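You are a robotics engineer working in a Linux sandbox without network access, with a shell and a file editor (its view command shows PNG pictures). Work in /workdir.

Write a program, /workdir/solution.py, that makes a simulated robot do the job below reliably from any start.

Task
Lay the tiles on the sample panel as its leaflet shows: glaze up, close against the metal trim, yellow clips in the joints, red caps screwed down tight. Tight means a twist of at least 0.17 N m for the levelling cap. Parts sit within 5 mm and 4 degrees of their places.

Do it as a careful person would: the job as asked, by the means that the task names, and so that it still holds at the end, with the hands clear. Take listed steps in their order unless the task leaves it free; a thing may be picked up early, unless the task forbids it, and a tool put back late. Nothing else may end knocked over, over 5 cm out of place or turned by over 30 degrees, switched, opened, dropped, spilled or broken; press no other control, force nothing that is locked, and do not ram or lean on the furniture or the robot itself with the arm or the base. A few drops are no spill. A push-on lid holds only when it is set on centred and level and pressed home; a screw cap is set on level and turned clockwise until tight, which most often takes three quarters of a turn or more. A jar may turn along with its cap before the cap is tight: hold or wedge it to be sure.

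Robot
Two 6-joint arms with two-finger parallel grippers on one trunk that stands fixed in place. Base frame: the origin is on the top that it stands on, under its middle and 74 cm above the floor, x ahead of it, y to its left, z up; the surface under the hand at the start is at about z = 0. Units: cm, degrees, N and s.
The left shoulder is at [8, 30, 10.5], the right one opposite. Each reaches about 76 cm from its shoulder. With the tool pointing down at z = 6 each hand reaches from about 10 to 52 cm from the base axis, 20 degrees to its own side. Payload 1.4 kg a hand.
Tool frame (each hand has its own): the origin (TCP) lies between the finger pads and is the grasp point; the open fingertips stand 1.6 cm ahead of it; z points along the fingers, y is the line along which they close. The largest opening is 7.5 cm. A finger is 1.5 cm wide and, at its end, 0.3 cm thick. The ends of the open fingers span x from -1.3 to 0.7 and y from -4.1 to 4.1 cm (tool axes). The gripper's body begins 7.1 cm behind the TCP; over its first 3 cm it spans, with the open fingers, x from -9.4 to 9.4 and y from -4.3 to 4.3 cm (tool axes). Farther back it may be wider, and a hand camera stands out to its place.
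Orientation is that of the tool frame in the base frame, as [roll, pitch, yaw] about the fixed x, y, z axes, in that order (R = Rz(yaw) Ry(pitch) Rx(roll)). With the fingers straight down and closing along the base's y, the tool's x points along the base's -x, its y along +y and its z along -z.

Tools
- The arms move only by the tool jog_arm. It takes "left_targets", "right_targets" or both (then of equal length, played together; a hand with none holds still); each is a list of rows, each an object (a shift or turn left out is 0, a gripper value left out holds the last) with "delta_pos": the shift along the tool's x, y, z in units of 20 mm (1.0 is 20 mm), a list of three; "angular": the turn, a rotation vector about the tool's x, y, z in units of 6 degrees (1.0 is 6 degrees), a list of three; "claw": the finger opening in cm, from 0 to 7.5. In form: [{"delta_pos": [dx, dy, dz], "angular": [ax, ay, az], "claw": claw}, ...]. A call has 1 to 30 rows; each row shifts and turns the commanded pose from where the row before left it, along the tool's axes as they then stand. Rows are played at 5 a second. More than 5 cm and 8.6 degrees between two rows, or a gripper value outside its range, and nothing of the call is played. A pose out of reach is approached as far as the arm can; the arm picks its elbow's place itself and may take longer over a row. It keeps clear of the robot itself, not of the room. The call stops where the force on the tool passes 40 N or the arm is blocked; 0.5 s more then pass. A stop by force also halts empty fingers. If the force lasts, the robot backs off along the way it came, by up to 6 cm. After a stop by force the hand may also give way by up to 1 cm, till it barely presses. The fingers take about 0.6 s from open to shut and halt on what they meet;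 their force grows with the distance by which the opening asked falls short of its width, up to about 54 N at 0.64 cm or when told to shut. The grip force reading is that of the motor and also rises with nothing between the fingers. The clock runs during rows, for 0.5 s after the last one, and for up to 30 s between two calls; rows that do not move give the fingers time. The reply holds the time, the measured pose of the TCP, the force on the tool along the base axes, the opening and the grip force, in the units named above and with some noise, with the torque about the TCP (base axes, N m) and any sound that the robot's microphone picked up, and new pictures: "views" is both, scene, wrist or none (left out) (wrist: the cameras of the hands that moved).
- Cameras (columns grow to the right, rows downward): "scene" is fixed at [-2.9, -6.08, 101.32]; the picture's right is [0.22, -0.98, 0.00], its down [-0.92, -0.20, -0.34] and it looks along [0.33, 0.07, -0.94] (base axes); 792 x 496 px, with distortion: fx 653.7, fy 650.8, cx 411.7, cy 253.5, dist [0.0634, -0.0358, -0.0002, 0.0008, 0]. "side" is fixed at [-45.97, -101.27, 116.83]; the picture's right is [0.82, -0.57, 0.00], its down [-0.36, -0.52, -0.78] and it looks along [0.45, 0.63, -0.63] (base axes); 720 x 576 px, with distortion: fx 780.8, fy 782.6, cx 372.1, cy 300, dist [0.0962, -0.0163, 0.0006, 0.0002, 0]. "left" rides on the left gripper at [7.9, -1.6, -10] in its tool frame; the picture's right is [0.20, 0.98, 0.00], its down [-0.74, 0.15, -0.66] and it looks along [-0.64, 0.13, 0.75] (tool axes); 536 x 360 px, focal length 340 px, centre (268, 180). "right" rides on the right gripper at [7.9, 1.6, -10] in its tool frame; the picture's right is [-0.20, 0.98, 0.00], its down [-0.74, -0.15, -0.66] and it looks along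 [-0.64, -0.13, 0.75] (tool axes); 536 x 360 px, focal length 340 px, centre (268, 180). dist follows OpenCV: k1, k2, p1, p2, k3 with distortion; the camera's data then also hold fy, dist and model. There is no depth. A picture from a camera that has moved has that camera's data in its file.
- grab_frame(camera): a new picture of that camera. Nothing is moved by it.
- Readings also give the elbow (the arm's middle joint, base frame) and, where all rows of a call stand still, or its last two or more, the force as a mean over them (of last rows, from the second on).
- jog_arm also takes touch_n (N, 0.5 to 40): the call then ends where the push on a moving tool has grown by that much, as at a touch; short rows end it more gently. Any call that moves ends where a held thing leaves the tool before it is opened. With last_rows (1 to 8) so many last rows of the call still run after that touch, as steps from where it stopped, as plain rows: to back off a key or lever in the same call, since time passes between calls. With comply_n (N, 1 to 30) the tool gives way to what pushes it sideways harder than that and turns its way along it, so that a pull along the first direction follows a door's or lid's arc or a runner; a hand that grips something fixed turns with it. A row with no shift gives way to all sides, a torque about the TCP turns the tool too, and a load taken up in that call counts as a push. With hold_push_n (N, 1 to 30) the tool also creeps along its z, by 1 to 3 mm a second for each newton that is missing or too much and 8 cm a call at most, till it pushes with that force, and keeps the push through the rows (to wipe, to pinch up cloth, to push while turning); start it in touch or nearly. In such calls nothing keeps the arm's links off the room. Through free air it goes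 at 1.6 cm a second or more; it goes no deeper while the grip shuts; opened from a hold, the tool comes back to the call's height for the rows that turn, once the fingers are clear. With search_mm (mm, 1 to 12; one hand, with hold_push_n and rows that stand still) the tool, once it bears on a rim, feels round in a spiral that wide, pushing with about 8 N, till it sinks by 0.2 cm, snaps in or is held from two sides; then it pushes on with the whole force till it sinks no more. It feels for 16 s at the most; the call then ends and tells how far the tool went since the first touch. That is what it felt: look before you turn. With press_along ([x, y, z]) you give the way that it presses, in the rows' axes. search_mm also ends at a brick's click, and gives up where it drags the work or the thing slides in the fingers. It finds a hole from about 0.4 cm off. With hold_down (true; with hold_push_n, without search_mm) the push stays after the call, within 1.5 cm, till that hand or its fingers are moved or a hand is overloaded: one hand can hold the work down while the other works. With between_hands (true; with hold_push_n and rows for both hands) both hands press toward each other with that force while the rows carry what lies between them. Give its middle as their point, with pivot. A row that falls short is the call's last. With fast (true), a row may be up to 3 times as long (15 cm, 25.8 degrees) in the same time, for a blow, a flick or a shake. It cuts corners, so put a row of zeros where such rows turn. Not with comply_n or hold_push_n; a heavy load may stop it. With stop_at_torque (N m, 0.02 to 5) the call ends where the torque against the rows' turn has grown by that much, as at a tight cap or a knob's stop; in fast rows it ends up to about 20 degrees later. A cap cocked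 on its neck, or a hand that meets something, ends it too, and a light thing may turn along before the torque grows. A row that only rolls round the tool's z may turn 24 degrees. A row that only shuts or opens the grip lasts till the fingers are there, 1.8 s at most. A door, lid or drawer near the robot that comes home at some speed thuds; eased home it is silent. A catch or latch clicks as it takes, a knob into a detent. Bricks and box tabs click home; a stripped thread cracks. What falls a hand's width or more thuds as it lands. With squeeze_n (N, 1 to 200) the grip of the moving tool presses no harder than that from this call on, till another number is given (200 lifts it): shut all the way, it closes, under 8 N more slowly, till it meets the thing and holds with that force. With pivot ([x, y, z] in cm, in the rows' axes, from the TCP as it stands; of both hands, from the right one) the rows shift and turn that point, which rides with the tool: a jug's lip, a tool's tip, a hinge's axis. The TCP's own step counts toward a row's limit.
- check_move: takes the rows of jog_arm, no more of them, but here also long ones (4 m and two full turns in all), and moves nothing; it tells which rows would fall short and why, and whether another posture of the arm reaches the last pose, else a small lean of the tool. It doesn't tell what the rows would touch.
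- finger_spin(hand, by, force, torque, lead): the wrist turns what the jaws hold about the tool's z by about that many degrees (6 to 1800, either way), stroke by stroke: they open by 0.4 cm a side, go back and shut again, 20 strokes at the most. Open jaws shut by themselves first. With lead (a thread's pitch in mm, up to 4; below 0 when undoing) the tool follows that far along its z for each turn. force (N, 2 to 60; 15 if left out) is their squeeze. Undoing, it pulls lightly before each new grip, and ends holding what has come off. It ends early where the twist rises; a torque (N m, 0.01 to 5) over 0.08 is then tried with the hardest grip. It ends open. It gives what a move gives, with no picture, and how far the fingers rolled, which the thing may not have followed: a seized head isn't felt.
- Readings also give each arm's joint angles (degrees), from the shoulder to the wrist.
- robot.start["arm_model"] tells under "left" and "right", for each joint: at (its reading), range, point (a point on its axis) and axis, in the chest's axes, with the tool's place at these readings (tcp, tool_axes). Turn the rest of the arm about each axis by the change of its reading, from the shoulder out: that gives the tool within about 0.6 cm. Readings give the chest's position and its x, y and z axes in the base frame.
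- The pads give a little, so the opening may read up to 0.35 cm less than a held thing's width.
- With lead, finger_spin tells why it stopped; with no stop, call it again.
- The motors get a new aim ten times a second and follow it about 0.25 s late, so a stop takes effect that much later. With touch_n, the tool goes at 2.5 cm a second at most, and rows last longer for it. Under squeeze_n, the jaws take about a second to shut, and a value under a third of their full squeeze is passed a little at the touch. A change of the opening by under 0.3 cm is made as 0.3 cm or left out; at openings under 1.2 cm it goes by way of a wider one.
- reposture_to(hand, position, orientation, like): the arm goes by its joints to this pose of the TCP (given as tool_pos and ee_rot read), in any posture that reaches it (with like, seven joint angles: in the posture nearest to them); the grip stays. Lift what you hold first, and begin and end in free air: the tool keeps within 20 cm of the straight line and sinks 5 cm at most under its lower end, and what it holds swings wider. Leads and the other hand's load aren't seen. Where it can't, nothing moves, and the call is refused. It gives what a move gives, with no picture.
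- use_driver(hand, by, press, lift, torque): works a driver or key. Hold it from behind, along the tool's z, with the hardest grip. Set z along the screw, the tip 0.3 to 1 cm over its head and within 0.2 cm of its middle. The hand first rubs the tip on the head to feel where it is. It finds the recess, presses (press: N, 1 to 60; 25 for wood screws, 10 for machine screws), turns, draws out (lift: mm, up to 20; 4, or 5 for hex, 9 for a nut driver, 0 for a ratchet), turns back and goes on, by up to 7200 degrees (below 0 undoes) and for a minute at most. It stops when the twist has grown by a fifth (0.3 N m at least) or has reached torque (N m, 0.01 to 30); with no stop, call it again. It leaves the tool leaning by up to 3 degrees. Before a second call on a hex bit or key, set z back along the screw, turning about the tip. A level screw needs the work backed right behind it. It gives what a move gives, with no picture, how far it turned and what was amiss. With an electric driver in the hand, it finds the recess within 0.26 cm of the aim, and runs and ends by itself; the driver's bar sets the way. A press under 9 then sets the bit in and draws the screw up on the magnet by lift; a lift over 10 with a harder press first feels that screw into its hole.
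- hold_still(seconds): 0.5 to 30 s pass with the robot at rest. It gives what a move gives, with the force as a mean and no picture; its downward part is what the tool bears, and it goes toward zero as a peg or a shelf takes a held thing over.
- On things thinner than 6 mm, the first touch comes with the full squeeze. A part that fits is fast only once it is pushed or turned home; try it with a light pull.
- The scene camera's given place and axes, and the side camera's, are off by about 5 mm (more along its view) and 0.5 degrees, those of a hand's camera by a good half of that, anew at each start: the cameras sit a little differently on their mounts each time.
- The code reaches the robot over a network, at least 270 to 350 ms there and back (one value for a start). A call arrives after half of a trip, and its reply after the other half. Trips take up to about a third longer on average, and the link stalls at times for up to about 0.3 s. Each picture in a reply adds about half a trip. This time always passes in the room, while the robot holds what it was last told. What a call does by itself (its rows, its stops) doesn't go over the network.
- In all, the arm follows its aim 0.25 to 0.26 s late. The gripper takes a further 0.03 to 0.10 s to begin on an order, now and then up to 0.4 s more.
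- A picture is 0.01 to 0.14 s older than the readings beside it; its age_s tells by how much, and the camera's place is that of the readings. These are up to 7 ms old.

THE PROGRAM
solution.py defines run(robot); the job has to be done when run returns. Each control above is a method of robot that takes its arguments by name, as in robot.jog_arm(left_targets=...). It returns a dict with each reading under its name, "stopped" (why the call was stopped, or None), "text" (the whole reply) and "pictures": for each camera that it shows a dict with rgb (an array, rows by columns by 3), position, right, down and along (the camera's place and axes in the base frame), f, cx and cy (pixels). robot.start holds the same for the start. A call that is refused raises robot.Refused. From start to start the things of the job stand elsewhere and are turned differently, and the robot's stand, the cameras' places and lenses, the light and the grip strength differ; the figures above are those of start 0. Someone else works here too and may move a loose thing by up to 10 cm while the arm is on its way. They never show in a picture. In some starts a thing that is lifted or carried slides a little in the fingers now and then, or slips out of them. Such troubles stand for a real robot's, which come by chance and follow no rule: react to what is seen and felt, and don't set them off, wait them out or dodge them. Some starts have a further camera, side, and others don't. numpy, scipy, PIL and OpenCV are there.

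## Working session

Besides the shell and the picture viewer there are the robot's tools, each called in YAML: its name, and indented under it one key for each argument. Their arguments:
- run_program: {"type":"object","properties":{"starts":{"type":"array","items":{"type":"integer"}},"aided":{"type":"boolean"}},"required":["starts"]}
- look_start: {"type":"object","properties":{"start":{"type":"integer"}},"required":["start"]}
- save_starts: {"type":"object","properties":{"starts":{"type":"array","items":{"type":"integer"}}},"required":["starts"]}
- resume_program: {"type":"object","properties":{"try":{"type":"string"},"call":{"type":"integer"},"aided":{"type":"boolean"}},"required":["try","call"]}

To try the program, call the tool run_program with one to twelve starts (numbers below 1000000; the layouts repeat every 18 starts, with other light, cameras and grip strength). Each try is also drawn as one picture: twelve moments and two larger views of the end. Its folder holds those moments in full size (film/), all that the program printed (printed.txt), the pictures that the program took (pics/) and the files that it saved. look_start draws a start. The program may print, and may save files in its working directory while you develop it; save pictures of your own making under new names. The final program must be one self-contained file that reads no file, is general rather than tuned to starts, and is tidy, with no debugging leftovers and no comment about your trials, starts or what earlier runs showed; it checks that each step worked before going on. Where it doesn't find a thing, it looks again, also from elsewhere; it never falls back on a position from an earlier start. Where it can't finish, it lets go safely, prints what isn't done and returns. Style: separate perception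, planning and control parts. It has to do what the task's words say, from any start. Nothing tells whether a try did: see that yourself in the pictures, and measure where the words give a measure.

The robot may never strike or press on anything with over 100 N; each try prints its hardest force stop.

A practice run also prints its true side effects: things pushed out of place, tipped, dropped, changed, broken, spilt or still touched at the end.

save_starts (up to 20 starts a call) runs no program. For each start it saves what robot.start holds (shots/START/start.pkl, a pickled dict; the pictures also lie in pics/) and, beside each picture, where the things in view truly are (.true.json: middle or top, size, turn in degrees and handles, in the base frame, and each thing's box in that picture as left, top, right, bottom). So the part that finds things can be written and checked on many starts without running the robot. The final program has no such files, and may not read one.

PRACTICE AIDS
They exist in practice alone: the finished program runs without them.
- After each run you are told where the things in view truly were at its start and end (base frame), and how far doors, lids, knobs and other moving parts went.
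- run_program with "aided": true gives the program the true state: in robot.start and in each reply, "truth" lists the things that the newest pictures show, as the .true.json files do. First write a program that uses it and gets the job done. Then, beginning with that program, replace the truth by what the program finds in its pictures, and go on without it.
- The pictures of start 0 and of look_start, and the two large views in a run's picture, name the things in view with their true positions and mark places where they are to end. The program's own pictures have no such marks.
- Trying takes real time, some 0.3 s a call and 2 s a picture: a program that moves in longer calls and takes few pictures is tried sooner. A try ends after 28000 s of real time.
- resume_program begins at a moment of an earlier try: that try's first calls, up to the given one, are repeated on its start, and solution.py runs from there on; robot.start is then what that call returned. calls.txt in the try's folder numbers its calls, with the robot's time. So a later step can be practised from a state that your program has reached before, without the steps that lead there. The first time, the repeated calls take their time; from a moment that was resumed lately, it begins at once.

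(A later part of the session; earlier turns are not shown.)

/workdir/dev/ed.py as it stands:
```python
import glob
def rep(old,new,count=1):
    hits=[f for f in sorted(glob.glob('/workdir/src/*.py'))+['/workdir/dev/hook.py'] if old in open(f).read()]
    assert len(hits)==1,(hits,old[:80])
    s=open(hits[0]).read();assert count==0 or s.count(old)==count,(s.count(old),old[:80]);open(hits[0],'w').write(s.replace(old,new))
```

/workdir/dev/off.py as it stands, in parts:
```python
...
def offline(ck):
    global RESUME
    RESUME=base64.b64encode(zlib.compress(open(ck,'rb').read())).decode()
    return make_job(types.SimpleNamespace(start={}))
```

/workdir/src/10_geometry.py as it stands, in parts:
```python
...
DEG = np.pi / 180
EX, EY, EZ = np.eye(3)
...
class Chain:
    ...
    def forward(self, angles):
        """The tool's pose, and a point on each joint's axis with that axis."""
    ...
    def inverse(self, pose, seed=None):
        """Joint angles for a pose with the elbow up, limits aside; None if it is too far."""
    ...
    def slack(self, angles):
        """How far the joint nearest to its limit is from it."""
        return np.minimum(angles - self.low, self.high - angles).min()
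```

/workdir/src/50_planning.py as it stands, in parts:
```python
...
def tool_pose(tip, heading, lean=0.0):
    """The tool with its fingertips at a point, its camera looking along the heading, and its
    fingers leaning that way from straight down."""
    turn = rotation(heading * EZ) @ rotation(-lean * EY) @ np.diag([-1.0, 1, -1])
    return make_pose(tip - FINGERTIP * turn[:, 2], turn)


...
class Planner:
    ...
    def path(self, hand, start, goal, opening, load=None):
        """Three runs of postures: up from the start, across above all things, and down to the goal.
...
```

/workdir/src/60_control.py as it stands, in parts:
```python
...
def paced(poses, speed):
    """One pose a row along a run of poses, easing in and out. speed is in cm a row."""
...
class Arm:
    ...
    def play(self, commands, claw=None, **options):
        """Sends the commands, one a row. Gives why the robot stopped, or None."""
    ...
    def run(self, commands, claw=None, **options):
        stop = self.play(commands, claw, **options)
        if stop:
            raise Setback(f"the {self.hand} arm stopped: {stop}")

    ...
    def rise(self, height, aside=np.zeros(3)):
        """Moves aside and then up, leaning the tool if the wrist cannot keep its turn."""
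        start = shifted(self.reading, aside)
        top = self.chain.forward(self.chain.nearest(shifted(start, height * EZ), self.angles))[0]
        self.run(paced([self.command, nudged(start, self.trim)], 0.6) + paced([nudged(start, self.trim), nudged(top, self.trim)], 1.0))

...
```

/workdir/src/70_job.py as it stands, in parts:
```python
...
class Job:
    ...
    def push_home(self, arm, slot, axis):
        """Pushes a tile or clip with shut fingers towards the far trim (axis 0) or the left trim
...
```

```bash
cd /workdir; cat src/70_job.py dev/hook.py dev/x1.py dev/build.py dev/lg.sh
```

```text
# ======================================================================================
# The job
# ======================================================================================

class Job:
    """Works through the leaflet, checking each step and trying it again after a setback."""

    ATTEMPTS = 7

    def __init__(self, robot):
        self.link = Link(robot)
        self.bench = Bench(Calibration(robot.start))
        self.planner, self.eyes = Planner(self.bench), Eyes(self.link, self.bench)
        self.arms = {hand: Arm(self.link, hand, self.planner) for hand in HANDS}
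        self.slots = leaflet()

    # ---- Looking ----

    def use(self, hand):
        """That hand's arm, with the other one out of its way."""
        for other in HANDS:
            if other != hand:
                self.arms[other].park()
        return self.arms[hand]

    def scan(self, panel_too=False):
        """Looks over the whole bench with both arms aside."""
        for arm in self.arms.values():
            arm.park()
        view = self.eyes.scene(self.link.picture("scene"), self.arms.values())
        if panel_too:
            self.eyes.find_panel(view)
        self.eyes.find_loose_parts(view)

    def prepare(self):
        """Finds the kit, and learns how each arm and its camera stand to the panel."""
        start = self.link.robot.start["pictures"]
        self.eyes.find_panel(self.eyes.scene(start["scene"], self.arms.values()))
        self.bench.board = self.bench.panel
        for hand, arm in self.arms.items():
            self.eyes.learn_mount(arm, start[hand])
        self.scan(panel_too=True)
        self.bench.board = self.bench.panel
        for hand in ("right", "left"):
            self.calibrate(self.use(hand))

    def calibrate(self, arm):
        side, seen = SIDE[arm.hand], 0
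        stations = [(-11, 5, -10, 15), (-9, 2, -70, 15), (-12, 8, 30, 0), (-13, 0, -35, 30), (-8, 9, 0, 15)]
        for x, y, heading, lean in stations:
            target = apply(self.bench.panel, (x, PANEL_MIDDLE[1] + side * y, RIB_TOP))
            options = self.planner.viewpoints(arm.hand, target, side * heading * DEG, lean * DEG, 9.0)
            if options:
                arm.go_to(options[0][1], claw=WIDEST if seen == 0 else 4.0 / seen)
                seen += self.eyes.look(arm, learn_mount=True).shows_panel
            if seen == 3:
                return
        if seen == 0:
            raise Setback(f"the {arm.hand} hand does not see the panel")

    def inspect(self, part):
        """Looks at a part from near by, if need be from several sides, until its pose is measured."""
        options = sorted(((cost + 0.04 * norm(part.middle - arm.chain.base), arm.hand, tool) for arm in self.arms.values()
                          for cost, tool in self.planner.viewpoints(arm.hand, part.middle)), key=lambda option: option[0])
        for _ in range(3):
            if not options:
                break
            _, hand, tool = options[0]
            arm = self.use(hand)
            arm.go_to(tool, claw=WIDEST)
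            view = self.eyes.look(arm)
            self.eyes.detect(view)
            if part.sure or self.eyes.measure(view, part, 1.5) if part.kind.shape == "tile" else part.sure:
                return
            options = [option for option in options if norm(step_between(tool, option[2])[3:]) > 40 * DEG]
        self.bench.parts.remove(part)

    # ---- Fetching a part ----

    def fetch(self, slot):
        """Takes a part for the slot into a hand that can lay it."""
        while slot.kind.shape != "tile":
            unsure = [part for part in self.bench.loose(slot.kind) if not part.sure]
            if not unsure:
                break
            self.inspect(unsure[0])
        if not self.bench.loose(slot.kind):
            raise Setback(f"no loose {slot.kind.name} is found")
        waiting = [other for other in self.slots if other.kind is slot.kind and other.part is None and other is not slot]
        part, hand, grip, relative = self.planner.choose([slot] + waiting)
        if hand is None:
            raise Setback("no route")
        arm = self.use(hand)
        self.take(arm, part, grip, relative)
        return arm

    def take(self, arm, part, grip, relative):
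        hover = backed(part.pose @ relative, Planner.HOVER)
        arm.go_to(hover, claw=grip.opening)
        for _ in range(3):
            view = self.eyes.look(arm)
            if not self.eyes.measure(view, part, 0.6 if part.sure else 1.8):
                part.sure = False
                raise Setback(f"the {part.kind.name} is not where it was")
            tool = part.pose @ relative
            hover = backed(tool, Planner.HOVER)
            if norm(step_between(arm.tool, hover)[:3]) < 1.5:
                break
            arm.go_to(hover)
        arm.glide(hover, backed(tool, 1.2))
        arm.correct()
        arm.glide(tool, speed=0.6)
        arm.settle(tool, 0.12, tries=1)
        arm.grip(0.0)
        if not grip.width - 0.5 < arm.opening < grip.width + 0.4:
            part.sure = False
            arm.grip(grip.opening)
            raise Setback(f"the fingers miss the {part.kind.name}")
        arm.load, arm.in_hand, part.held = part, inv(grip.pose), True
        arm.glide(shifted(tool, 1.5 * EZ), speed=0.6)

    def release(self, arm, slot, opening):
        part = arm.load
        part.pose, part.held, part.slot = arm.tool @ arm.in_hand, False, slot
        arm.load = None
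        if slot is not None:
            slot.part = part
        arm.grip(opening)

    def bring(self, arm, slot, offset):
        """Carries the held part to an offset from where it is to be set down, and measures there
        how it is held. Gives the pose to set it down in, in the panel's frame."""
        for _ in range(3):
            stems = [part for part in self.bench.parts if slot.kind is CAP and part.kind is CLIP]
            option = self.planner.lay(arm.hand, slot, inv(arm.in_hand), arm.opening, Obstacles(self.bench, stems))
            if option is None:
                raise Setback(f"the {slot.kind.name} cannot be laid as it is held")
            local = inv(self.bench.panel) @ option[1]
            arm.go_to(self.holding(arm, shifted(local, offset)))
            self.eyes.look(arm)
            off = step_between(self.bench.panel @ shifted(local, offset), arm.load.pose)
            if norm(off[:3]) < 0.8 and norm(off[3:]) < 6 * DEG:
                return local
        raise Setback(f"the {slot.kind.name} does not come to its place")

    def holding(self, arm, local):
        """The tool's pose that gives the held part this pose in the panel's frame."""
        return self.bench.panel @ local @ inv(arm.in_hand)

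    def error_of(self, slot):
        """How far the slot's part is off its place, in the panel's frame: shift, turn and tilt."""
        local = inv(self.bench.panel) @ slot.part.pose
        return local[:3, 3] - slot.pose[:3, 3], (yaw_of(local) + np.pi / 2) % np.pi - np.pi / 2, tilt_of(local)

    # ---- Tiles ----

    def lay_tile(self, arm, slot):
        """Sets the tile down a finger's room short of its place and pushes it home."""
        local = self.bring(arm, slot, 1.6 * EZ)
        arm.correct()
        arm.glide(self.holding(arm, shifted(local, 0.4 * EZ)), speed=0.5)
        arm.settle(self.holding(arm, shifted(local, 0.4 * EZ)), 0.15, tries=1)
        arm.glide(self.holding(arm, shifted(local, -0.1 * EZ)), speed=0.3, wait=1)
        arm.relax()
        self.release(arm, slot, TILE[0] + 0.7)
        slot.part.pose = flat_pose(np.r_[slot.part.pose[:2, 3], RIB_TOP], yaw_of(slot.part.pose))
        arm.rise(1.8)
        for axis in (0, 1):
            self.push_home(arm, slot, axis)

    def push_home(self, arm, slot, axis):
        """Pushes a tile or clip with shut fingers towards the far trim (axis 0) or the left trim
        (axis 1), until a look across that axis shows it at its place."""
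        part, within = slot.part, ((0.6, 0.0), (0.25, 1.2))[axis]
        leads = (0.0, 0.7) if part.kind is CLIP else (0.35, (1.4, 1.7)[axis])
        extra, expected = 0.35 * (part.kind is CLIP or (slot.row, slot.column)[axis] == 0), None
        for tolerance in (0.12, 0.18, 0.24, 0.32):
            direction, touching, _ = self.plan_push(arm, slot, axis)
            arm.go_to(shifted(touching, 2.5 * EZ - 0.6 * direction), claw=0.0)
            if self.eyes.locate(self.eyes.look(arm), part, within)[axis] > 0.08:
                raise Setback(f"the {slot} is not seen on the panel")
            direction, touching, gap = self.plan_push(arm, slot, axis)
            if gap < tolerance:
                return
            extra += 0.0 if expected is None else np.clip(gap - expected, 0, 0.4)
            arm.correct()
            arm.glide(shifted(touching, 1.2 * EZ - 0.6 * direction), shifted(touching, -0.6 * direction), speed=0.7)
            arm.correct()
            expected = arm.advance(shifted(touching, (gap + extra) * direction), direction, *leads)
            part.pose = shifted(part.pose, min(-self.error_of(slot)[0][axis], gap + extra - expected) * direction)
            arm.rise(2.0, -0.5 * direction)
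        raise Setback(f"the {slot} does not come to its place")

    def plan_push(self, arm, slot, axis):
        """The direction of a push, the tool's pose at first touch, and the way to go from there.
        A tile that lies askew is pushed nearer to the end that lags."""
        part, panel = slot.part, self.bench.panel
        shift, turn, _ = self.error_of(slot)
        gap, aside = -shift[axis], 0.0
        if part.kind.shape == "tile" and axis == 0 and abs(turn) > 0.8 * DEG:
            aside = np.clip(21 * turn / max(gap, 0.01), -5.5, 5.5)
        size = STEM if part.kind is CLIP else TILE
        contact = part.pose[:3, 3] + panel[:3, :3] @ rotation(turn * EZ) @ (aside * EY - np.eye(3)[axis] * size / 2)
        gap += aside * turn
        option = self.planner.pusher(arm.hand, part, contact, panel[:3, axis], max(0.0, gap), arm.tool)
        if option is None:
            raise Setback(f"the {slot} cannot be reached for a push")
        return panel[:3, axis], option[1], gap

    # ---- Clips ----

    def lay_clip(self, arm, slot):
        """Sets the clip down with one side of its foot on the rib beside its lane, so that the other
        side drops into the lane. Takes it again, moves it over until that side meets the opposite rib,
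        lets it fall flat, and pushes its foot under the tile."""
        local = shifted(self.bring(arm, slot, np.array([0, 0.3, 1.6])), (0, 0.3, RIB_TOP - SLAB_TOP + 0.1))
        across, tool = self.bench.panel[:3, 1], self.holding(arm, local)
        arm.correct()
        arm.glide(tool, speed=0.4)
        arm.settle(tool, 0.12, tries=1)
        self.release(arm, slot, 0.9)
        arm.grip(0.0)
        arm.glide(shifted(tool, -0.85 * across), shifted(tool, -0.45 * across), speed=0.25)
        arm.grip(1.4)
        slot.part.pose = self.bench.panel @ make_pose((local[0, 3], *slot.pose[1:3, 3]))
        arm.rise(2.4)
        self.push_home(arm, slot, 0)

    # ---- The whole ----

    def fill(self, slot):
        arm = self.fetch(slot)
        if slot.kind.shape == "tile":
            self.lay_tile(arm, slot)
        elif slot.kind is CLIP:
            self.lay_clip(arm, slot)


# ---- dev hook ----
import pickle,os,time,traceback,sys,types,base64,zlib
np.set_printoptions(precision=2,suppress=True,linewidth=220)
SHOTS=[];JOB=[None];CALLS=[0];TRACE=[]
def T_():return JOB[0].link.readings.get('time',0)
LOG=[]
def P_(*a):LOG.append(' '.join(('[%d %.0f] '%(CALLS[0],T_())+' '.join(map(str,a))).split()).replace('[ ','[').replace(' ]',']'))
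def sdeg(s):return np.r_[s[:3],s[3:]/DEG]
def truth_local(reply,kind,guess):
    th=reply.get('truth') or []
    if isinstance(th,dict):th=th.get('things',[])
    pn=[t for t in th if 'panel' in t['name']]
    if pn:JOB[0].tp=flat_pose((*pn[0]['centre'][:2],0),(pn[0]['yaw']+90)*DEG)@make_pose((8.6,15.3,0))
    c=[t for t in th if kind.name.split()[0] in t['name']]
    if not c or not hasattr(JOB[0],'tp'):return ''
    L=[apply(inv(JOB[0].tp),t['centre']) for t in c];g=apply(inv(JOB[0].bench.panel)@guess,(0,0,kind.corners[:,2].max()/2))
    i=int(np.argmin([norm(l-g) for l in L]));return 'est-true %s true %s yaw %.0f tilt %d'%(g-L[i],L[i],c[i]['yaw'],c[i]['tilt'])
_call=Link.call
def call(self,control,**k):
    CALLS[0]+=1;cm={h:a.command for h,a in JOB[0].arms.items()};r=_call(self,control,**k)
    if r.get('stopped'):P_('STOP',r['stopped'])
    TRACE.append((CALLS[0],control,k,{a:b for a,b in r.items() if a not in('pictures',)},cm))
    if r.get('pictures'):self.last=r
    return r
Link.call=call
_look=Eyes.look
def look(self,arm,**k):
    before=arm.tool;ih=arm.in_hand.copy();rec=dict(hand=arm.hand,before=before,in_hand0=ih,load=arm.load and arm.load.kind.name,panel0=self.bench.panel,parts=[(p.kind.name,p.pose.copy(),p.sure,p.slot is not None,p.held) for p in self.bench.parts])
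    try:v=_look(self,arm,**k)
    finally:
        rec.update(call=CALLS[0],reply=self.link.last,opening=arm.opening,mount=self.mounts.get(arm.hand),tool=arm.tool,panel=self.bench.panel,in_hand=arm.in_hand,angles=arm.angles,reading=arm.reading);SHOTS.append(rec)
    rec['after']=rec['parts'];f=getattr(v,'panel_fit',None);o='look#%d %s'%(len(SHOTS)-1,arm.hand[0])
    if f:o+=' panel %d/%d %s corr %s'%(f.agreed,f.looked,'' if v.shows_panel else 'REJ',sdeg(step_between(inv(rec['panel0'])@before,inv(self.bench.panel)@arm.tool)))
    if arm.load is not None:o+=' | held %d/%d d %s %s'%(v.load_fit.agreed,v.load_fit.looked,sdeg(step_between(ih,arm.in_hand)),truth_local(self.link.last,arm.load.kind,arm.load.pose))
    P_(o);return v
Eyes.look=look
_measure=Eyes.measure
def measure(self,view,part,*a,**k):
    b=part.pose;ok=_measure(self,view,part,*a,**k);f=view.part_fit;SHOTS[-1]['after']=[(p.kind.name,p.pose.copy(),p.sure,p.slot is not None,p.held) for p in self.bench.parts]
    P_('  measure',part.kind.name,ok,'%d/%d'%(f.agreed,f.looked),'d',sdeg(step_between(b,f.pose)),truth_local(self.link.last,part.kind,f.pose),('ERR %s %.1f %.1f'%((lambda e:(e[0],e[1]/DEG,e[2]/DEG))(JOB[0].error_of(part.slot))) if part.slot else ''));return ok
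Eyes.measure=measure
_locate=Eyes.locate
def locate(self,view,part,*a,**k):
    b=part.pose;sd=_locate(self,view,part,*a,**k);f=view.part_fit;SHOTS[-1]['after']=[(p.kind.name,p.pose.copy(),p.sure,p.slot is not None,p.held) for p in self.bench.parts];e=JOB[0].error_of(part.slot)
    P_('  locate',part.kind.name,'sd',sd,'%d/%d'%(f.agreed,f.looked),'d',step_between(b,f.pose)[:2],truth_local(self.link.last,part.kind,f.pose),'ERR %s %.1f'%(e[0][:2],e[1]/DEG));return sd
Eyes.locate=locate
_note=Bench.note
def note(self,kind,pose,sure):
    if sure:P_('  detect',kind.name,pose[:3,3],'tilt %.0f'%(tilt_of(pose)/DEG),truth_local(JOB[0].link.last,kind,pose))
    return _note(self,kind,pose,sure)
Bench.note=note
_adv=Arm.advance
def advance(self,tool,d,*a,**k):
    r=_adv(self,tool,d,*a,**k);P_('  advance short %.2f'%r,'lag',sdeg(step_between(self.reading,self.command)),'F',self.link.readings[self.hand+'_ft_force']);return r
Arm.advance=advance
_relax=Arm.relax
def relax(self,*a,**k):
    P_('  relax lag',sdeg(step_between(self.reading,self.command)),'F',self.link.readings[self.hand+'_ft_force'],'load at',(inv(JOB[0].bench.panel)@self.tool@self.in_hand)[:3,3]);return _relax(self,*a,**k)
Arm.relax=relax
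def state_of(job):
    b=job.bench;c=b.calibration
    return dict(calls=CALLS[0],state=c.state,cov=c.covariance,seen=c.last_seen_from,board=b.board,mounts=job.eyes.mounts,given=job.eyes.given_mounts,readings={k:v for k,v in job.link.readings.items() if k not in('pictures','truth')},
      parts=[(KINDS.index(p.kind),{k:v for k,v in vars(p).items() if k not in('kind','slot')},job.slots.index(p.slot) if p.slot else None) for p in b.parts],
      slots=[{k:v for k,v in vars(s).items() if k not in('kind','part','pose')} for s in job.slots],
      arms={h:(a.command,a.trim,b.parts.index(a.load) if a.load else None,a.in_hand) for h,a in job.arms.items()},
      start={k:job.link.robot.start[k] for k in('arm_model','chest position','chest axes')} if not hasattr(job,'start0') else job.start0)
def restore(job,d):
    b=job.bench;c=b.calibration;CALLS[0]=d['calls'];job.start0=d['start'];job.eyes.given_mounts=d['given']
    c.state,c.covariance,c.last_seen_from,b.board,job.eyes.mounts=d['state'],d['cov'],d['seen'],d['board'],d['mounts']
    for s,v in zip(job.slots,d['slots']):vars(s).update(v)
    for k,v,s in d['parts']:
        p=Part(KINDS[k],v['pose']);vars(p).update(v);b.parts.append(p)
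        if s is not None:p.slot=job.slots[s];p.slot.part=p
    for h,(cm,tr,l,ih) in d['arms'].items():
        a=job.arms[h];a.command,a.trim,a.in_hand=cm,tr,ih;a.load=None if l is None else b.parts[l]
def checkpoint(name):
    P_('== checkpoint',name);pickle.dump(state_of(JOB[0]),open('ck_%03d.pkl'%CALLS[0],'wb'))
def make_job(robot):
    d=pickle.loads(zlib.decompress(base64.b64decode(RESUME))) if RESUME else None
    if d:
        for k,v in d['start'].items():robot.start[k]=v
        if 'left' not in (robot.start.get('pictures') or {}) or 'right' not in robot.start['pictures']:
            robot.start['pictures']={h:dict(rgb=np.zeros((9,9,3)),f=1,cx=0,cy=0,right=EX,down=EY,along=EZ,position=EX) for h in HANDS}
        for k,v in d['readings'].items():robot.start.setdefault(k,v)
    job=JOB[0]=Job(robot);job.link.last=robot.start
    if d:restore(job,d)
    return job
def dump():
    open('log.txt','w').write('\n'.join(LOG)+'\n');print('\n'.join(l[:150] for l in LOG[-2:]));pickle.dump(SHOTS,open('shots.pkl','wb'));pickle.dump(TRACE,open('trace.pkl','wb'))
def run(robot):
    job=make_job(robot)
    try:
        if not RESUME:job.prepare();checkpoint('prepared')
        for slot in job.slots[:10]:
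            if slot.part is None:job.fill(slot);checkpoint(str(slot))
    except Exception:P_(traceback.format_exc())
    dump()
import sys,glob,base64,zlib
# build.py final | build.py script.py [checkpoint.pkl]
s=''.join(open(f).read() for f in sorted(glob.glob('/workdir/src/*.py'))).rstrip()+'\n'
if sys.argv[1]!='final':
    s+='\nRESUME=%r\n'%(base64.b64encode(zlib.compress(open(sys.argv[2],'rb').read())).decode() if len(sys.argv)>2 else None)
    s+=open('/workdir/dev/hook.py').read()+open(sys.argv[1]).read()
compile(s,'s','exec');open('/workdir/solution.py','w').write(s)
#!/bin/bash
# lg.sh run [first_call [last_call]]: compact log
awk -v a=${2:-0} -v b=${3:-99999} '{n=substr($1,2)+0; if(n>=a&&n<=b)print}' /workdir/runs/$1/log.txt | grep -v "look#[0-9]* . panel [^|R]*$" | grep -v "look#[0-9]* .$" | sed -e 's/panel [^R]* | held/held/' -e 's/ yaw \(-\?[0-9]*\) tilt 0/ \1/' | cut -c1-${W:-170}
```

```bash
cd /workdir; python - <<'E'
import sys; sys.path.insert(0,'/workdir/dev')
from ed import rep
rep("for shift in (2.5 * EZ - 0.6 * direction, -0.6 * direction, travel * direction)]","for shift in (2.5 * EZ - 0.6 * direction, -0.6 * direction, (travel - 0.4) * direction)]")
E
ls runs/015_start0/*.pkl runs/015_start1/*.pkl; python dev/build.py dev/x1.py $(ls runs/015_start0/ck_*.pkl | tail -1)
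```

```text
runs/015_start0/ck_016.pkl
runs/015_start0/ck_049.pkl
runs/015_start0/ck_085.pkl
runs/015_start0/shots.pkl
runs/015_start0/trace.pkl
runs/015_start1/ck_016.pkl
runs/015_start1/ck_049.pkl
runs/015_start1/ck_089.pkl
runs/015_start1/shots.pkl
runs/015_start1/trace.pkl
```

resume_program:
  try: "015_start0"
  call: 85
  aided: true

```text
start 0: the program ran to its end; ended at 465 s after 152 calls; force stops 0; side effects: splash clip1 is still touched; picture: runs/016_start0/film.png
truly, at the start (base frame, cm): tile sample panel middle [38.5, 9.5, 2.7], turned -90.0 degrees; green brick tile middle [46.0, 37.0, 2.2], turned -90.0 degrees; white brick tile middle [46.0, -18.0, 2.2], turned -90.0 degrees; white brick tile middle [37.8, -18.0, 2.2], turned -90.0 degrees; green brick tile middle [37.8, 37.0, 2.2], turned -90.0 degrees; green brick tile middle [29.6, 37.0, 2.2], turned -90.0 degrees; white brick tile middle [29.6, -18.0, 2.2], turned -90.0 degrees; levelling clip middle [19.6, 35.0, 2.9], turned 61.0 degrees; levelling clip middle [23.0, 27.5, 2.9], turned -90.0 degrees; levelling clip middle [24.2, 22.5, 2.9], turned -28.0 degrees; levelling clip middle [17.9, 17.9, 2.5], turned 113.0 degrees; levelling cap middle [18.3, 5.3, 2.1], turned -112.0 degrees; levelling cap middle [18.7, -2.3, 2.2], turned -138.0 degrees; levelling cap middle [23.0, -8.5, 2.4], turned -90.0 degrees; levelling cap middle [11.9, -15.2, 1.5], turned 164.0 degrees; tile sample kit board middle [34.5, 9.5, 0.9], turned -90.0 degrees
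truly, at the end (base frame, cm): tile sample panel middle [38.5, 9.5, 2.7], turned -90.0 degrees; green brick tile middle [46.0, 37.0, 2.2], turned -90.0 degrees; white brick tile middle [44.5, 2.0, 3.9], turned -90.0 degrees; white brick tile middle [37.8, -18.0, 2.2], turned -90.0 degrees; green brick tile middle [39.3, 1.7, 3.9], turned 90.0 degrees; green brick tile middle [44.5, 17.2, 3.9], turned 90.0 degrees; white brick tile middle [39.3, 17.2, 3.9], turned -89.0 degrees; levelling clip middle [41.9, 4.9, 5.1], turned -90.0 degrees; levelling clip middle [33.4, 14.1, 5.6], turned -90.0 degrees; levelling clip middle [41.9, 20.2, 5.1], turned -90.0 degrees; levelling clip middle [17.9, 17.9, 2.5], turned 113.0 degrees; levelling cap middle [18.3, 5.3, 2.1], turned -111.0 degrees; levelling cap middle [18.7, -2.3, 2.2], turned -138.0 degrees; levelling cap middle [23.0, -8.5, 2.4], turned -90.0 degrees; levelling cap middle [11.9, -15.2, 1.5], turned 164.0 degrees; tile sample kit board middle [34.5, 9.5, 0.9], turned -90.0 degrees
[237 465] locate clip sd [inf inf] 20/82 d [0.13 -0.01] est-true [0.75 0.09 -0.47] true [-13.7 -10.7 5.6] yaw -90 tilt 19 ERR [-2.6 0.] 0.0
[237 465] Traceback (most recent call last): File "solution.py", line 2028, in run if slot.part is None:job.fill(slot);checkpoint(str(slot)) ~~~~~~~~^
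```

```bash
cd /workdir; dev/lg.sh 016_start0; ls runs/016_start0/*.pkl
```

```text
[88 184] detect clip [19.09 18.37 0.49] tilt 17 est-true [0.24 0.03 -0.1] true [-29.2 -6.9 2.5] yaw 113 tilt 16
[88 184] detect clip [23.5 28.14 0.9] tilt 0 est-true [0.16 0.17 -0.] true [-24.1 2.7 2.9] -90
[90 188] detect clip [18.88 17.98 0.32] tilt 16 est-true [0.06 -0.4 -0.26] true [-29.2 -6.9 2.5] yaw 113 tilt 16
[90 188] detect clip [24.62 22.95 0.9] tilt 0 est-true [0.06 -0.04 0.] true [-22.9 -2.3 2.9] -28
[92 194] detect clip [19.67 35.72 0.8] tilt 1 est-true [-0.24 0.26 -0.1] true [-27.5 10.2 2.9] 61
[94 200] measure clip True 76/88 d [0.02 0.08 -0. 0.12 0.06 0.01] est-true [0.08 0.04 -0.] true [-22.9 -2.3 2.9] -28
[100 211] look#4 l held 54/70 d [0.06 0.03 -0.26 -0.21 -0.35 -0.04] est-true [0.03 0. 0.07] true [-8. -4.4 7.1] yaw -90 tilt 1
[108 225] locate clip sd [0.02 0.01] 57/81 d [0.07 -0.03] est-true [0.09 0.07 0.04] true [-7.8 -4.7 5.1] -90 ERR [-2.53 -0.03] 0.2
[112 233] advance short 0.20 lag [0.69 -0.08 0.04 -0.26 -0.82 -0.1] F [-0.9, -0.2, -0.5]
[115 239] locate clip sd [0.02 0.02] 42/52 d [0.01 -0.] est-true [0.13 -0.03 0.03] true [-5.3 -4.6 5.1] -90 ERR [0.01 -0.03] -0.0
[115 239] == checkpoint clip of row 1, left
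[117 247] measure clip True 85/90 d [-0.06 -0.04 0.05 0.44 -0.07 -0.2] est-true [-0.29 0.22 -0.05] true [-27.5 10.2 2.9] 61
[123 260] look#8 l held 68/72 d [0.14 0.01 -0.25 0.13 -1.75 -0.16] est-true [-0.02 0.07 0.21] true [-8. -19.3 6.9] yaw -90 tilt 2
[131 273] locate clip sd [0.02 0.01] 65/76 d [0.01 -0.03] est-true [0.03 0.07 0.04] true [-7.8 -20. 5.1] -90 ERR [-2.59 -0.03] 0.2
[135 282] advance short 0.15 lag [0.81 -0.03 -0.05 0.12 -0.68 0.36] F [-1.9, 0.3, 0.2]
[138 287] locate clip sd [0.02 0.02] 39/55 d [0.05 -0.01] est-true [0.07 0.06 0.04] true [-5.2 -20. 5.1] -90 ERR [0.05 -0.04] 0.4
[138 287] == checkpoint clip of row 1, right
[140 291] measure white tile True 98/98 d [-0.17 -0.1 0.32 0.12 -0.1 0.26] est-true [-0.09 -0.46 0.27] true [-17.5 -42.8 2.2] -90
[146 304] look#12 l panel 80/110 REJ corr [0.01 -0. 0.02 -0.04 0.02 0.02] | held 63/69 d [-0.22 0.02 -0.1 -0.97 0.5 -0.2] est-true [0.01 -0.44 -0.07] true [-9.4 -7.8 5.7]
[148 308] relax lag [0.39 -0.09 -0.21 -0.59 -0.18 -0.04] F [0.6, -0.1, 2.8] load at [-9.05 -8.28 3.59]
[153 315] locate white tile sd [0.02 0.02] 53/60 d [-0.08 -0.] est-true [-0.07 -0.54 -0.02] true [-9.1 -7.8 3.9] -91 ERR [-1.33 -0.81] -0.7
[156 321] advance short 0.01 lag [0.96 -0.11 -0.08 -0.2 -1.12 -0.13] F [-2.3, 0.1, 1.0]
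[159 326] locate white tile sd [0.02 0.02] 46/58 d [-0.18 -0.] est-true [-0.02 -0.64 -0.02] true [-8. -7.7 3.9] -90 ERR [-0.19 -0.81] 0.6
[162 332] advance short 0.04 lag [0.88 -0.03 -0.1 -0.05 -0.86 -0.25] F [-1.3, 0.2, 0.2]
[165 336] locate white tile sd [0.02 0.02] 53/61 d [0.01 0.] est-true [-0.02 -0.64 -0.02] true [-7.8 -7.7 3.9] -90 ERR [0.01 -0.81] 0.5
[167 340] locate white tile sd [0.02 0.03] 83/86 d [0.02 0.6] est-true [0.01 -0.05 -0.02] true [-7.8 -7.7 3.9] -90 ERR [0.04 -0.22] 0.4
[175 352] advance short 0.05 lag [0.21 1.76 -0.2 3.38 0.2 -0.2] F [0.1, -4.4, 1.5]
[178 357] locate white tile sd [0.02 0.03] 82/82 d [-0. -0.08] est-true [0. -0.01 -0.02] true [-7.8 -7.6 3.9] -89 ERR [0.03 -0.08] 0.4
[178 357] == checkpoint white tile of row 2, left
[180 362] measure green tile True 91/91 d [0.07 0.12 -0.1 0.07 -0.04 0.31] est-true [-0.16 0.24 -0.15] true [-9.3 12.2 2.2] -90
[187 378] look#19 l held 58/58 d [-0.06 -0.01 0.05 -0.42 -0.42 0.29] est-true [0.03 0.02 0.18] true [-9.3 -23.5 4.9] 90
[189 382] relax lag [0.29 0.05 0.15 -0.07 -0.27 -0.05] F [0.7, -0.3, 1.1] load at [-9.08 -23.55 3.55]
[194 388] locate green tile sd [0.02 0.02] 59/59 d [-0.03 -0.] est-true [0.01 -0.03 -0.03] true [-9.2 -23.6 3.9] 90 ERR [-1.36 -0.8] -0.4
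[197 395] advance short 0.02 lag [0.83 -0.03 -0.26 0.03 -0.71 0.16] F [-1.4, 1.1, -0.1]
[200 399] locate green tile sd [0.02 0.02] 51/57 d [-0.28 -0.] est-true [-0.03 -0.13 -0.02] true [-8.1 -23.5 3.9] 90 ERR [-0.3 -0.8] -0.4
[204 406] advance short -0.03 lag [0.85 0.05 -0.15 0.16 -0.8 -0.1] F [-1.8, 0.4, -0.4]
[207 410] locate green tile sd [0.02 0.02] 58/62 d [0.04 0.] est-true [0.01 -0.23 -0.02] true [-7.8 -23.4 3.9] 91 ERR [0.04 -0.8] 0.5
[209 414] locate green tile sd [0.03 0.03] 87/87 d [0.14 0.31] est-true [0.15 0.08 -0.01] true [-7.8 -23.4 3.9] 91 ERR [0.18 -0.49] 1.0
[212 421] advance short -0.01 lag [0.15 0.83 0.01 2.11 0.22 -0.13] F [1.3, -2.0, 1.4]
[215 424] locate green tile sd [0.02 0.03] 87/87 d [-0.04 -0.23] est-true [0.11 0.04 -0.01] true [-7.8 -23.1 3.9] 90 ERR [0.14 -0.23] 0.8
[218 431] advance short 0.68 lag [0.31 1.55 0.22 2.54 0.39 0.25] F [0.9, -4.1, -1.7]
[221 435] locate green tile sd [0.03 0.03] 86/88 d [0.04 0.21] est-true [0.15 0.04 -0.01] true [-7.8 -23.1 3.9] 90 ERR [0.18 -0.23] 0.9
[221 435] == checkpoint green tile of row 2, right
[223 441] look#26 l panel 49/88 REJ corr [-0.04 -0.11 0.17 0.26 0.05 -0.03]
[223 441] measure clip True 67/88 d [-0.15 -0.1 -0.02 -0.03 -0.08 -0.83] est-true [-0. 0.07 -0.02] true [-24.1 2.7 2.9] -90
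[229 451] look#27 l held 66/70 d [0.1 0.02 -0.27 -0.4 0.22 -0.16] est-true [-0.01 0.01 0.17] true [-13.3 -10.3 7.] -90
[237 465] locate clip sd [inf inf] 20/82 d [0.13 -0.01] est-true [0.75 0.09 -0.47] true [-13.7 -10.7 5.6] yaw -90 tilt 19 ERR [-2.6 0.] 0.0
[237 465] Traceback (most recent call last): File "solution.py", line 2028, in run if slot.part is None:job.fill(slot);checkpoint(str(slot)) ~~~~~~~~^^^^^^ File "solution
runs/016_start0/ck_115.pkl
runs/016_start0/ck_138.pkl
runs/016_start0/ck_178.pkl
runs/016_start0/ck_221.pkl
runs/016_start0/shots.pkl
runs/016_start0/trace.pkl
```

```bash
cd /workdir; ls runs/016_start0/pics | tail -3; python dev/tr.py runs/016_start0 229 237; cat dev/tr.py | head -30; cat dev/mont.py
```

```text
271_left.png
279_left.json
279_left.png
229 grab_frame {'camera': 'left'}
230 jog_ar l 6   t 453.6 [33.68, 14.06, 6.76] [179.4, 2.5, 91.7] lag [ 0.24  0.03 -0.14] [0.5 0.4 0. ] F [0.2, -1.7, 2.0] T [0.01, 0.01, 0.01] w 0.14 54.5 
231 jog_ar l 1  0.9 t 454.8 [33.67, 14.06, 6.78] [179.3, 2.4, 91.7] lag [ 0.25  0.03 -0.16] [0.4 0.4 0. ] F [-0.2, -0.3, 0.2] T [0.0, 0.0, 0.01] w 0.87 0.0 
232 jog_ar l 1  0.0 t 456.0 [33.69, 14.09, 6.77] [179.5, 2.5, 91.7] lag [ 0.23  0.   -0.15] [0.5 0.3 0. ] F [-0.5, -0.2, 0.5] T [0.02, 0.04, -0.01] w 0.14 53.7 
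233 jog_ar l 8   t 458.4 [33.67, 13.73, 6.79] [179.4, 1.9, 91.9] lag [ 0.24 -0.09 -0.17] [-0.1  0.4 -0.2] F [0.8, -1.1, 1.3] T [0.02, -0.01, 0.03] w 0.14 54.1 
234 jog_ar l 1  1.4 t 459.7 [33.71, 13.71, 6.56] [179.5, 1.9, 91.9] lag [ 0.2  -0.07  0.06] [-0.1  0.3 -0.2] F [1.3, -0.2, 0.7] T [0.01, 0.04, -0.02] w 1.45 0.1 
235 jog_ar l 5   t 461.5 [33.58, 13.81, 8.33] [179.9, 1.5, 91.9] lag [ 0.35 -0.05  0.45] [ 0.  -0.2  0.1] F [-0.2, 0.5, -0.9] T [0.0, -0.01, -0.03] w 1.45 0.1 
236 jog_ar l 11  0.0 t 464.6 [31.94, 13.84, 8.66] [158.7, 3.1, 91.4] lag [ 0.18 -0.09 -0.65] [ 0.1  0.6 -0.2] F [-1.2, -0.6, 7.6] T [0.05, 0.13, 0.03] w 0.12 53.2 
237 grab_frame {'camera': 'left'}
# tr.py run first last : motion trace; command change vs reading change
import pickle,sys,numpy as np
exec(open('/workdir/dev/lib.py').read())
T=pickle.load(open(sys.argv[1]+'/trace.pkl','rb'));a,b=int(sys.argv[2]),int(sys.argv[3])
def rd(r,h):
    e=np.array(r[h+'_ee_rot'])*DEG;return make_pose(r[h+'_tool_pos'],rotation(e[2]*EZ)@rotation(e[1]*EY)@rotation(e[0]*EX))
cmd={}
for e in T:
    n,c,k,r=e[:4]
    h=[x for x in('left','right') if x+'_targets' in k or k.get('hand')==x]
    if not h:
        if a<=n<=b:print(n,c,k)
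        continue
    h=h[0];rows=k.get(h+'_targets',[])
    if h+'_tool_pos' not in r:continue
    if h not in cmd:cmd[h]=rd(r,h)
    else:
        for w in rows:cmd[h]=cmd[h]@make_pose(np.array(w.get('delta_pos',[0,0,0]))*2.,rotation(np.array(w.get('angular',[0,0,0]))*6*DEG))
    if len(e)>4 and e[4] is not None and rows:
        cmd[h]=e[4][h]
        for w in rows:cmd[h]=cmd[h]@make_pose(np.array(w.get('delta_pos',[0,0,0]))*2.,rotation(np.array(w.get('angular',[0,0,0]))*6*DEG))
    if a<=n<=b:
        s=step_between(rd(r,h),cmd[h])
        print(n,c[:6],h[0],len(rows),{x:y for x,y in k.items() if 'targets' not in x} or '',rows and rows[0].get('claw',''),'t',r['time'],r[h+'_tool_pos'],r[h+'_ee_rot'],'lag',s[:3],(s[3:]/DEG).round(1),'F',r[h+'_ft_force'],'T',r[h+'_torque'],'w',r[h+'_grip_width'],r[h+'_grasp_force'],r['stopped'] or '')
        if len(sys.argv)>4:print('   ',[l for l in r['text'].split('\n') if not l.startswith(('left_','right_','time','chest','left joints','right joints'))])
import sys,cv2,glob,numpy as np,os
# usage: mont.py out cols scale files...
out,cols,sc=sys.argv[1],int(sys.argv[2]),float(sys.argv[3])
ims=[]
for f in sys.argv[4:]:
    im=cv2.imread(f)
    if 'left' in f or 'right' in f: im=im[::-1,::-1].copy()
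    im=cv2.resize(im,(int(536*sc),int(360*sc)),interpolation=cv2.INTER_CUBIC if sc>1 else cv2.INTER_AREA)
    cv2.putText(im,os.path.basename(f)[:-4],(3,14),0,0.5,(255,255,0),1);ims.append(im)
while len(ims)%cols: ims.append(np.zeros_like(ims[0]))
cv2.imwrite(out,np.vstack([np.hstack(ims[i:i+cols]) for i in range(0,len(ims),cols)]))
```

View /workdir/runs/016_start0/film.png

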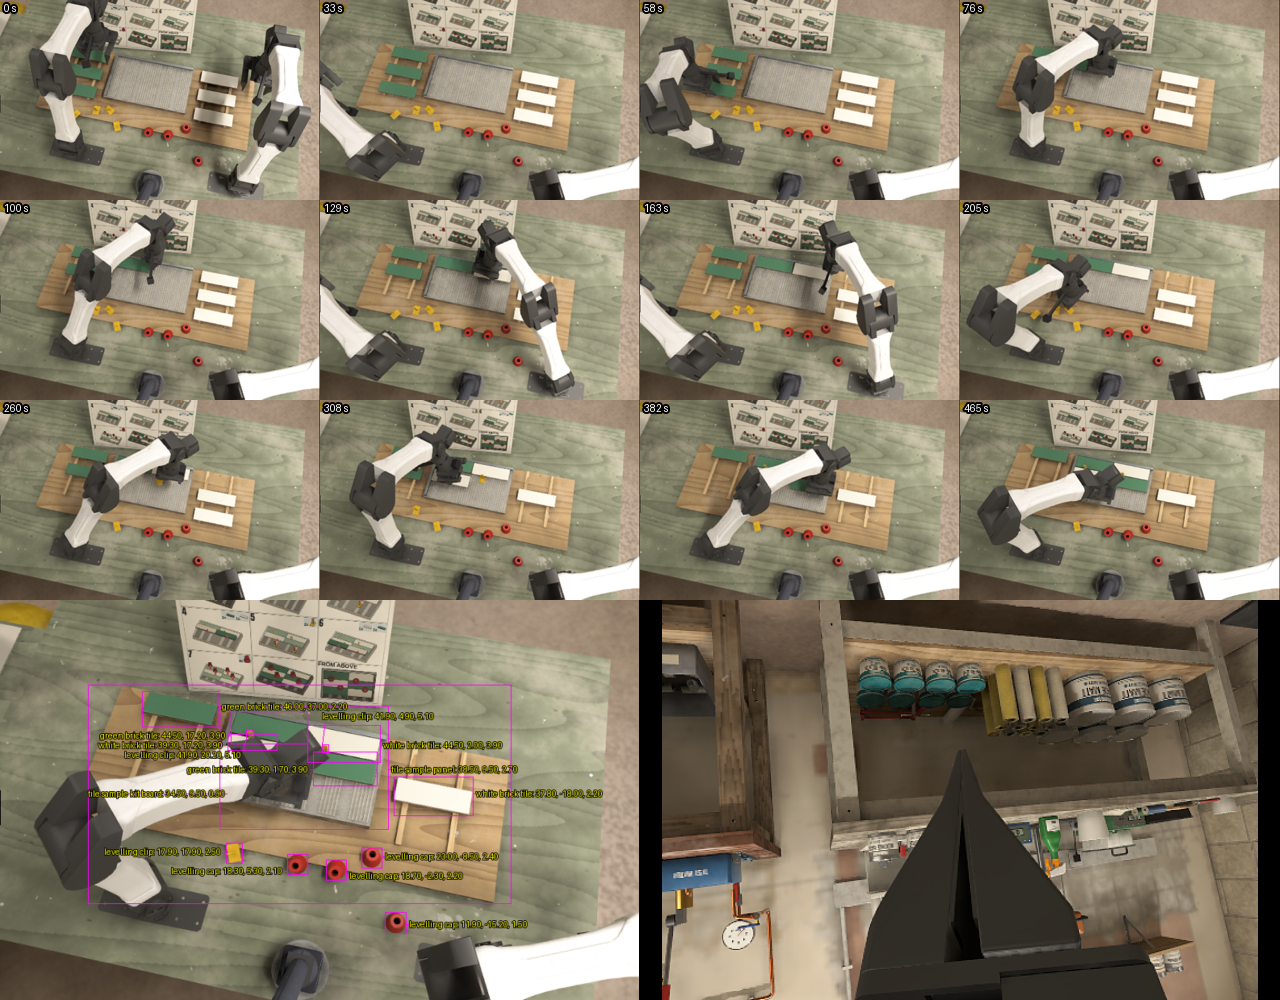

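```bash
cd /workdir; python - <<'E'
import sys; sys.path.insert(0,'/workdir/dev')
from ed import rep
rep('''    def play(self, commands, claw=None, **options):
        """Sends the commands, one a row. Gives why the robot stopped, or None."""''','''    def play(self, commands, claw=None, claw_row=0, **options):
        """Sends the commands, one a row. Gives why the robot stopped, or None."""''')
rep('''rows[0]["claw"] = float''','''rows[min(claw_row, len(rows) - 1)]["claw"] = float''')
rep('''        commands = [self.command]
        for postures in runs:
            poses = [commands[-1]] + [self.chain.forward(angles)[0] for angles in postures[1:]]
            commands += paced(poses, 3.0 if len(postures) > 8 else 1.6)
        self.trim = np.zeros(6)
        self.run(commands[1:] + commands[-1:], claw)''','''        commands, starts = [self.command], []
        for postures in runs:
            starts.append(len(commands))
            if len(postures):
                poses = [commands[-1]] + [self.chain.forward(angles)[0] for angles in postures[1:]]
                commands += paced(poses, 3.0 if len(postures) > 8 else 1.6)
        self.trim = np.zeros(6)
        self.run(commands[1:] + commands[-1:], claw, claw_row=starts[1] if starts[1] > 1 else 0)''')
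rep('''return ([up] if heights[0] > 0.05 else []) + [across] + ([down[::-1]] if heights[-1] > 0.05 else [])''','''return up if heights[0] > 0.05 else [], across, down[::-1] if heights[-1] > 0.05 else []''')
rep('''        arm.rise(2.4)
        self.push_home(arm, slot, 0)''','''        arm.rise(3.2)
        self.push_home(arm, slot, 0)''')
E
cat dev/off.py dev/lib.py; cat > dev/t.py <<'E'
exec(open('/workdir/dev/off.py').read())
job=offline('runs/016_start0/ck_221.pkl');pl=job.planner;ch=pl.chains['left']
for z in (5.9,8.8):
  for lean in (0,12,24):
    o=[]
    for h in range(-120,121,30):
        best=0
        for r in np.arange(30,62,0.5):
            a=ch.inverse(tool_pose(np.array([6+r,30,z]),h*DEG,lean*DEG))
            if a is not None and ch.slack(a)>=0:best=r
        o.append(best)
    print(z,lean,o)
E
python dev/t.py
```

```text
# offline job from a checkpoint
exec(open('/workdir/dev/lib.py').read())
RESUME=None
exec(open('/workdir/dev/hook.py').read())
def offline(ck):
    global RESUME
    RESUME=base64.b64encode(zlib.compress(open(ck,'rb').read())).decode()
    return make_job(types.SimpleNamespace(start={}))
import glob,pickle,json,os
for _f in sorted(glob.glob('/workdir/src/*.py')): exec(compile(open(_f).read(),_f,'exec'))
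np.set_printoptions(precision=2,suppress=True,linewidth=200)
def pics(run):
    L=pickle.load(open(run+'/log.pkl','rb'))
    return L[0][2],[(h,c,r,r['pictures'][h]) for h,c,r in L if h!='start' and h in r.get('pictures',{})]
def overlay(view,items,sc=2,crop=None,flip=True):
    im=cv2.resize(np.clip(view.rgb[...,::-1],0,255).astype(np.uint8),None,fx=sc,fy=sc,interpolation=cv2.INTER_CUBIC)
    m=cv2.resize(view.free,None,fx=sc,fy=sc)<.5;im[m,0]=np.minimum(im[m,0].astype(int)+30,255)
    for edges,pose in items:
        for P,D,cue in edges(view,pose):
            for a in view.project(apply(pose,P)):
                if 0<a[0]<536 and 0<a[1]<360 and view.free[int(a[1]),int(a[0])]:cv2.circle(im,tuple(((a*sc-.5)*16).astype(int)),12,(255,255,0),-1,cv2.LINE_AA,4)
    if crop is not None:
        c=view.project(crop[0])*sc;im=cv2.getRectSubPix(im,(int(crop[1]*sc),int(crop[1]*sc)),(float(c[0]),float(c[1])))
    return np.ascontiguousarray(im[::-1,::-1]) if flip else im
def tiled(ims,cols,f='/workdir/dev/m.png'):
    ims=list(ims)
    while len(ims)%cols: ims.append(np.zeros_like(ims[0]))
    cv2.imwrite(f,np.vstack([np.hstack(ims[i:i+cols]) for i in range(0,len(ims),cols)]))
def matches(view,edges,pose,blockers=(),sc=2,reach=3,crop=None):
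    """model points: green = agree, red = disagree/not found; small dot at the found edge"""
    im=cv2.resize(np.clip(view.rgb[...,::-1],0,255).astype(np.uint8),None,fx=sc,fy=sc,interpolation=cv2.INTER_CUBIC)
    dot=lambda a,c,r:cv2.circle(im,tuple(((a*sc-.5)*16).astype(int)),r,c,-1,cv2.LINE_AA,4)
    for P,D,cue in edges(view,pose):
        W=apply(pose,P);k=view.shows(W)&~hidden(view.pose[:3,3],W,blockers)
        if not k.any():continue
        seen,found,px,n=find_edges(view,W[k],D[k]@pose[:3,:3].T,cue,reach)
        for a,s_,f,p in zip(view.project(W[k]),seen,found,px):
            if not s_:continue
            ok=f and norm(a-p)<.9;dot(a,(0,255,0) if ok else (0,0,255),16)
            if f and not ok:dot(p,(255,255,0),12)
    if crop is not None:
        c=view.project(crop[0])*sc;im=cv2.getRectSubPix(im,(int(crop[1]*sc),int(crop[1]*sc)),(float(c[0]),float(c[1])))
    return np.ascontiguousarray(im[::-1,::-1])
5.9 0 [np.float64(38.0), np.float64(46.5), np.float64(44.5), np.float64(43.0), np.float64(42.5), np.float64(43.0), np.float64(44.5), np.float64(46.5), np.float64(38.0)]
5.9 12 [0, np.float64(46.5), np.float64(48.5), np.float64(49.0), np.float64(49.0), np.float64(49.0), np.float64(48.5), np.float64(46.5), 0]
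5.9 24 [0, np.float64(45.5), np.float64(51.5), np.float64(54.0), np.float64(55.0), np.float64(54.0), np.float64(51.5), np.float64(45.5), 0]
8.8 0 [np.float64(38.0), np.float64(43.5), np.float64(41.5), np.float64(40.0), np.float64(39.5), np.float64(40.0), np.float64(41.5), np.float64(43.5), np.float64(38.0)]
8.8 12 [0, np.float64(43.5), np.float64(46.0), np.float64(47.5), np.float64(48.0), np.float64(47.5), np.float64(46.0), np.float64(43.5), 0]
8.8 24 [0, np.float64(42.5), np.float64(50.0), np.float64(52.5), np.float64(53.5), np.float64(52.5), np.float64(50.0), np.float64(42.5), 0]
```

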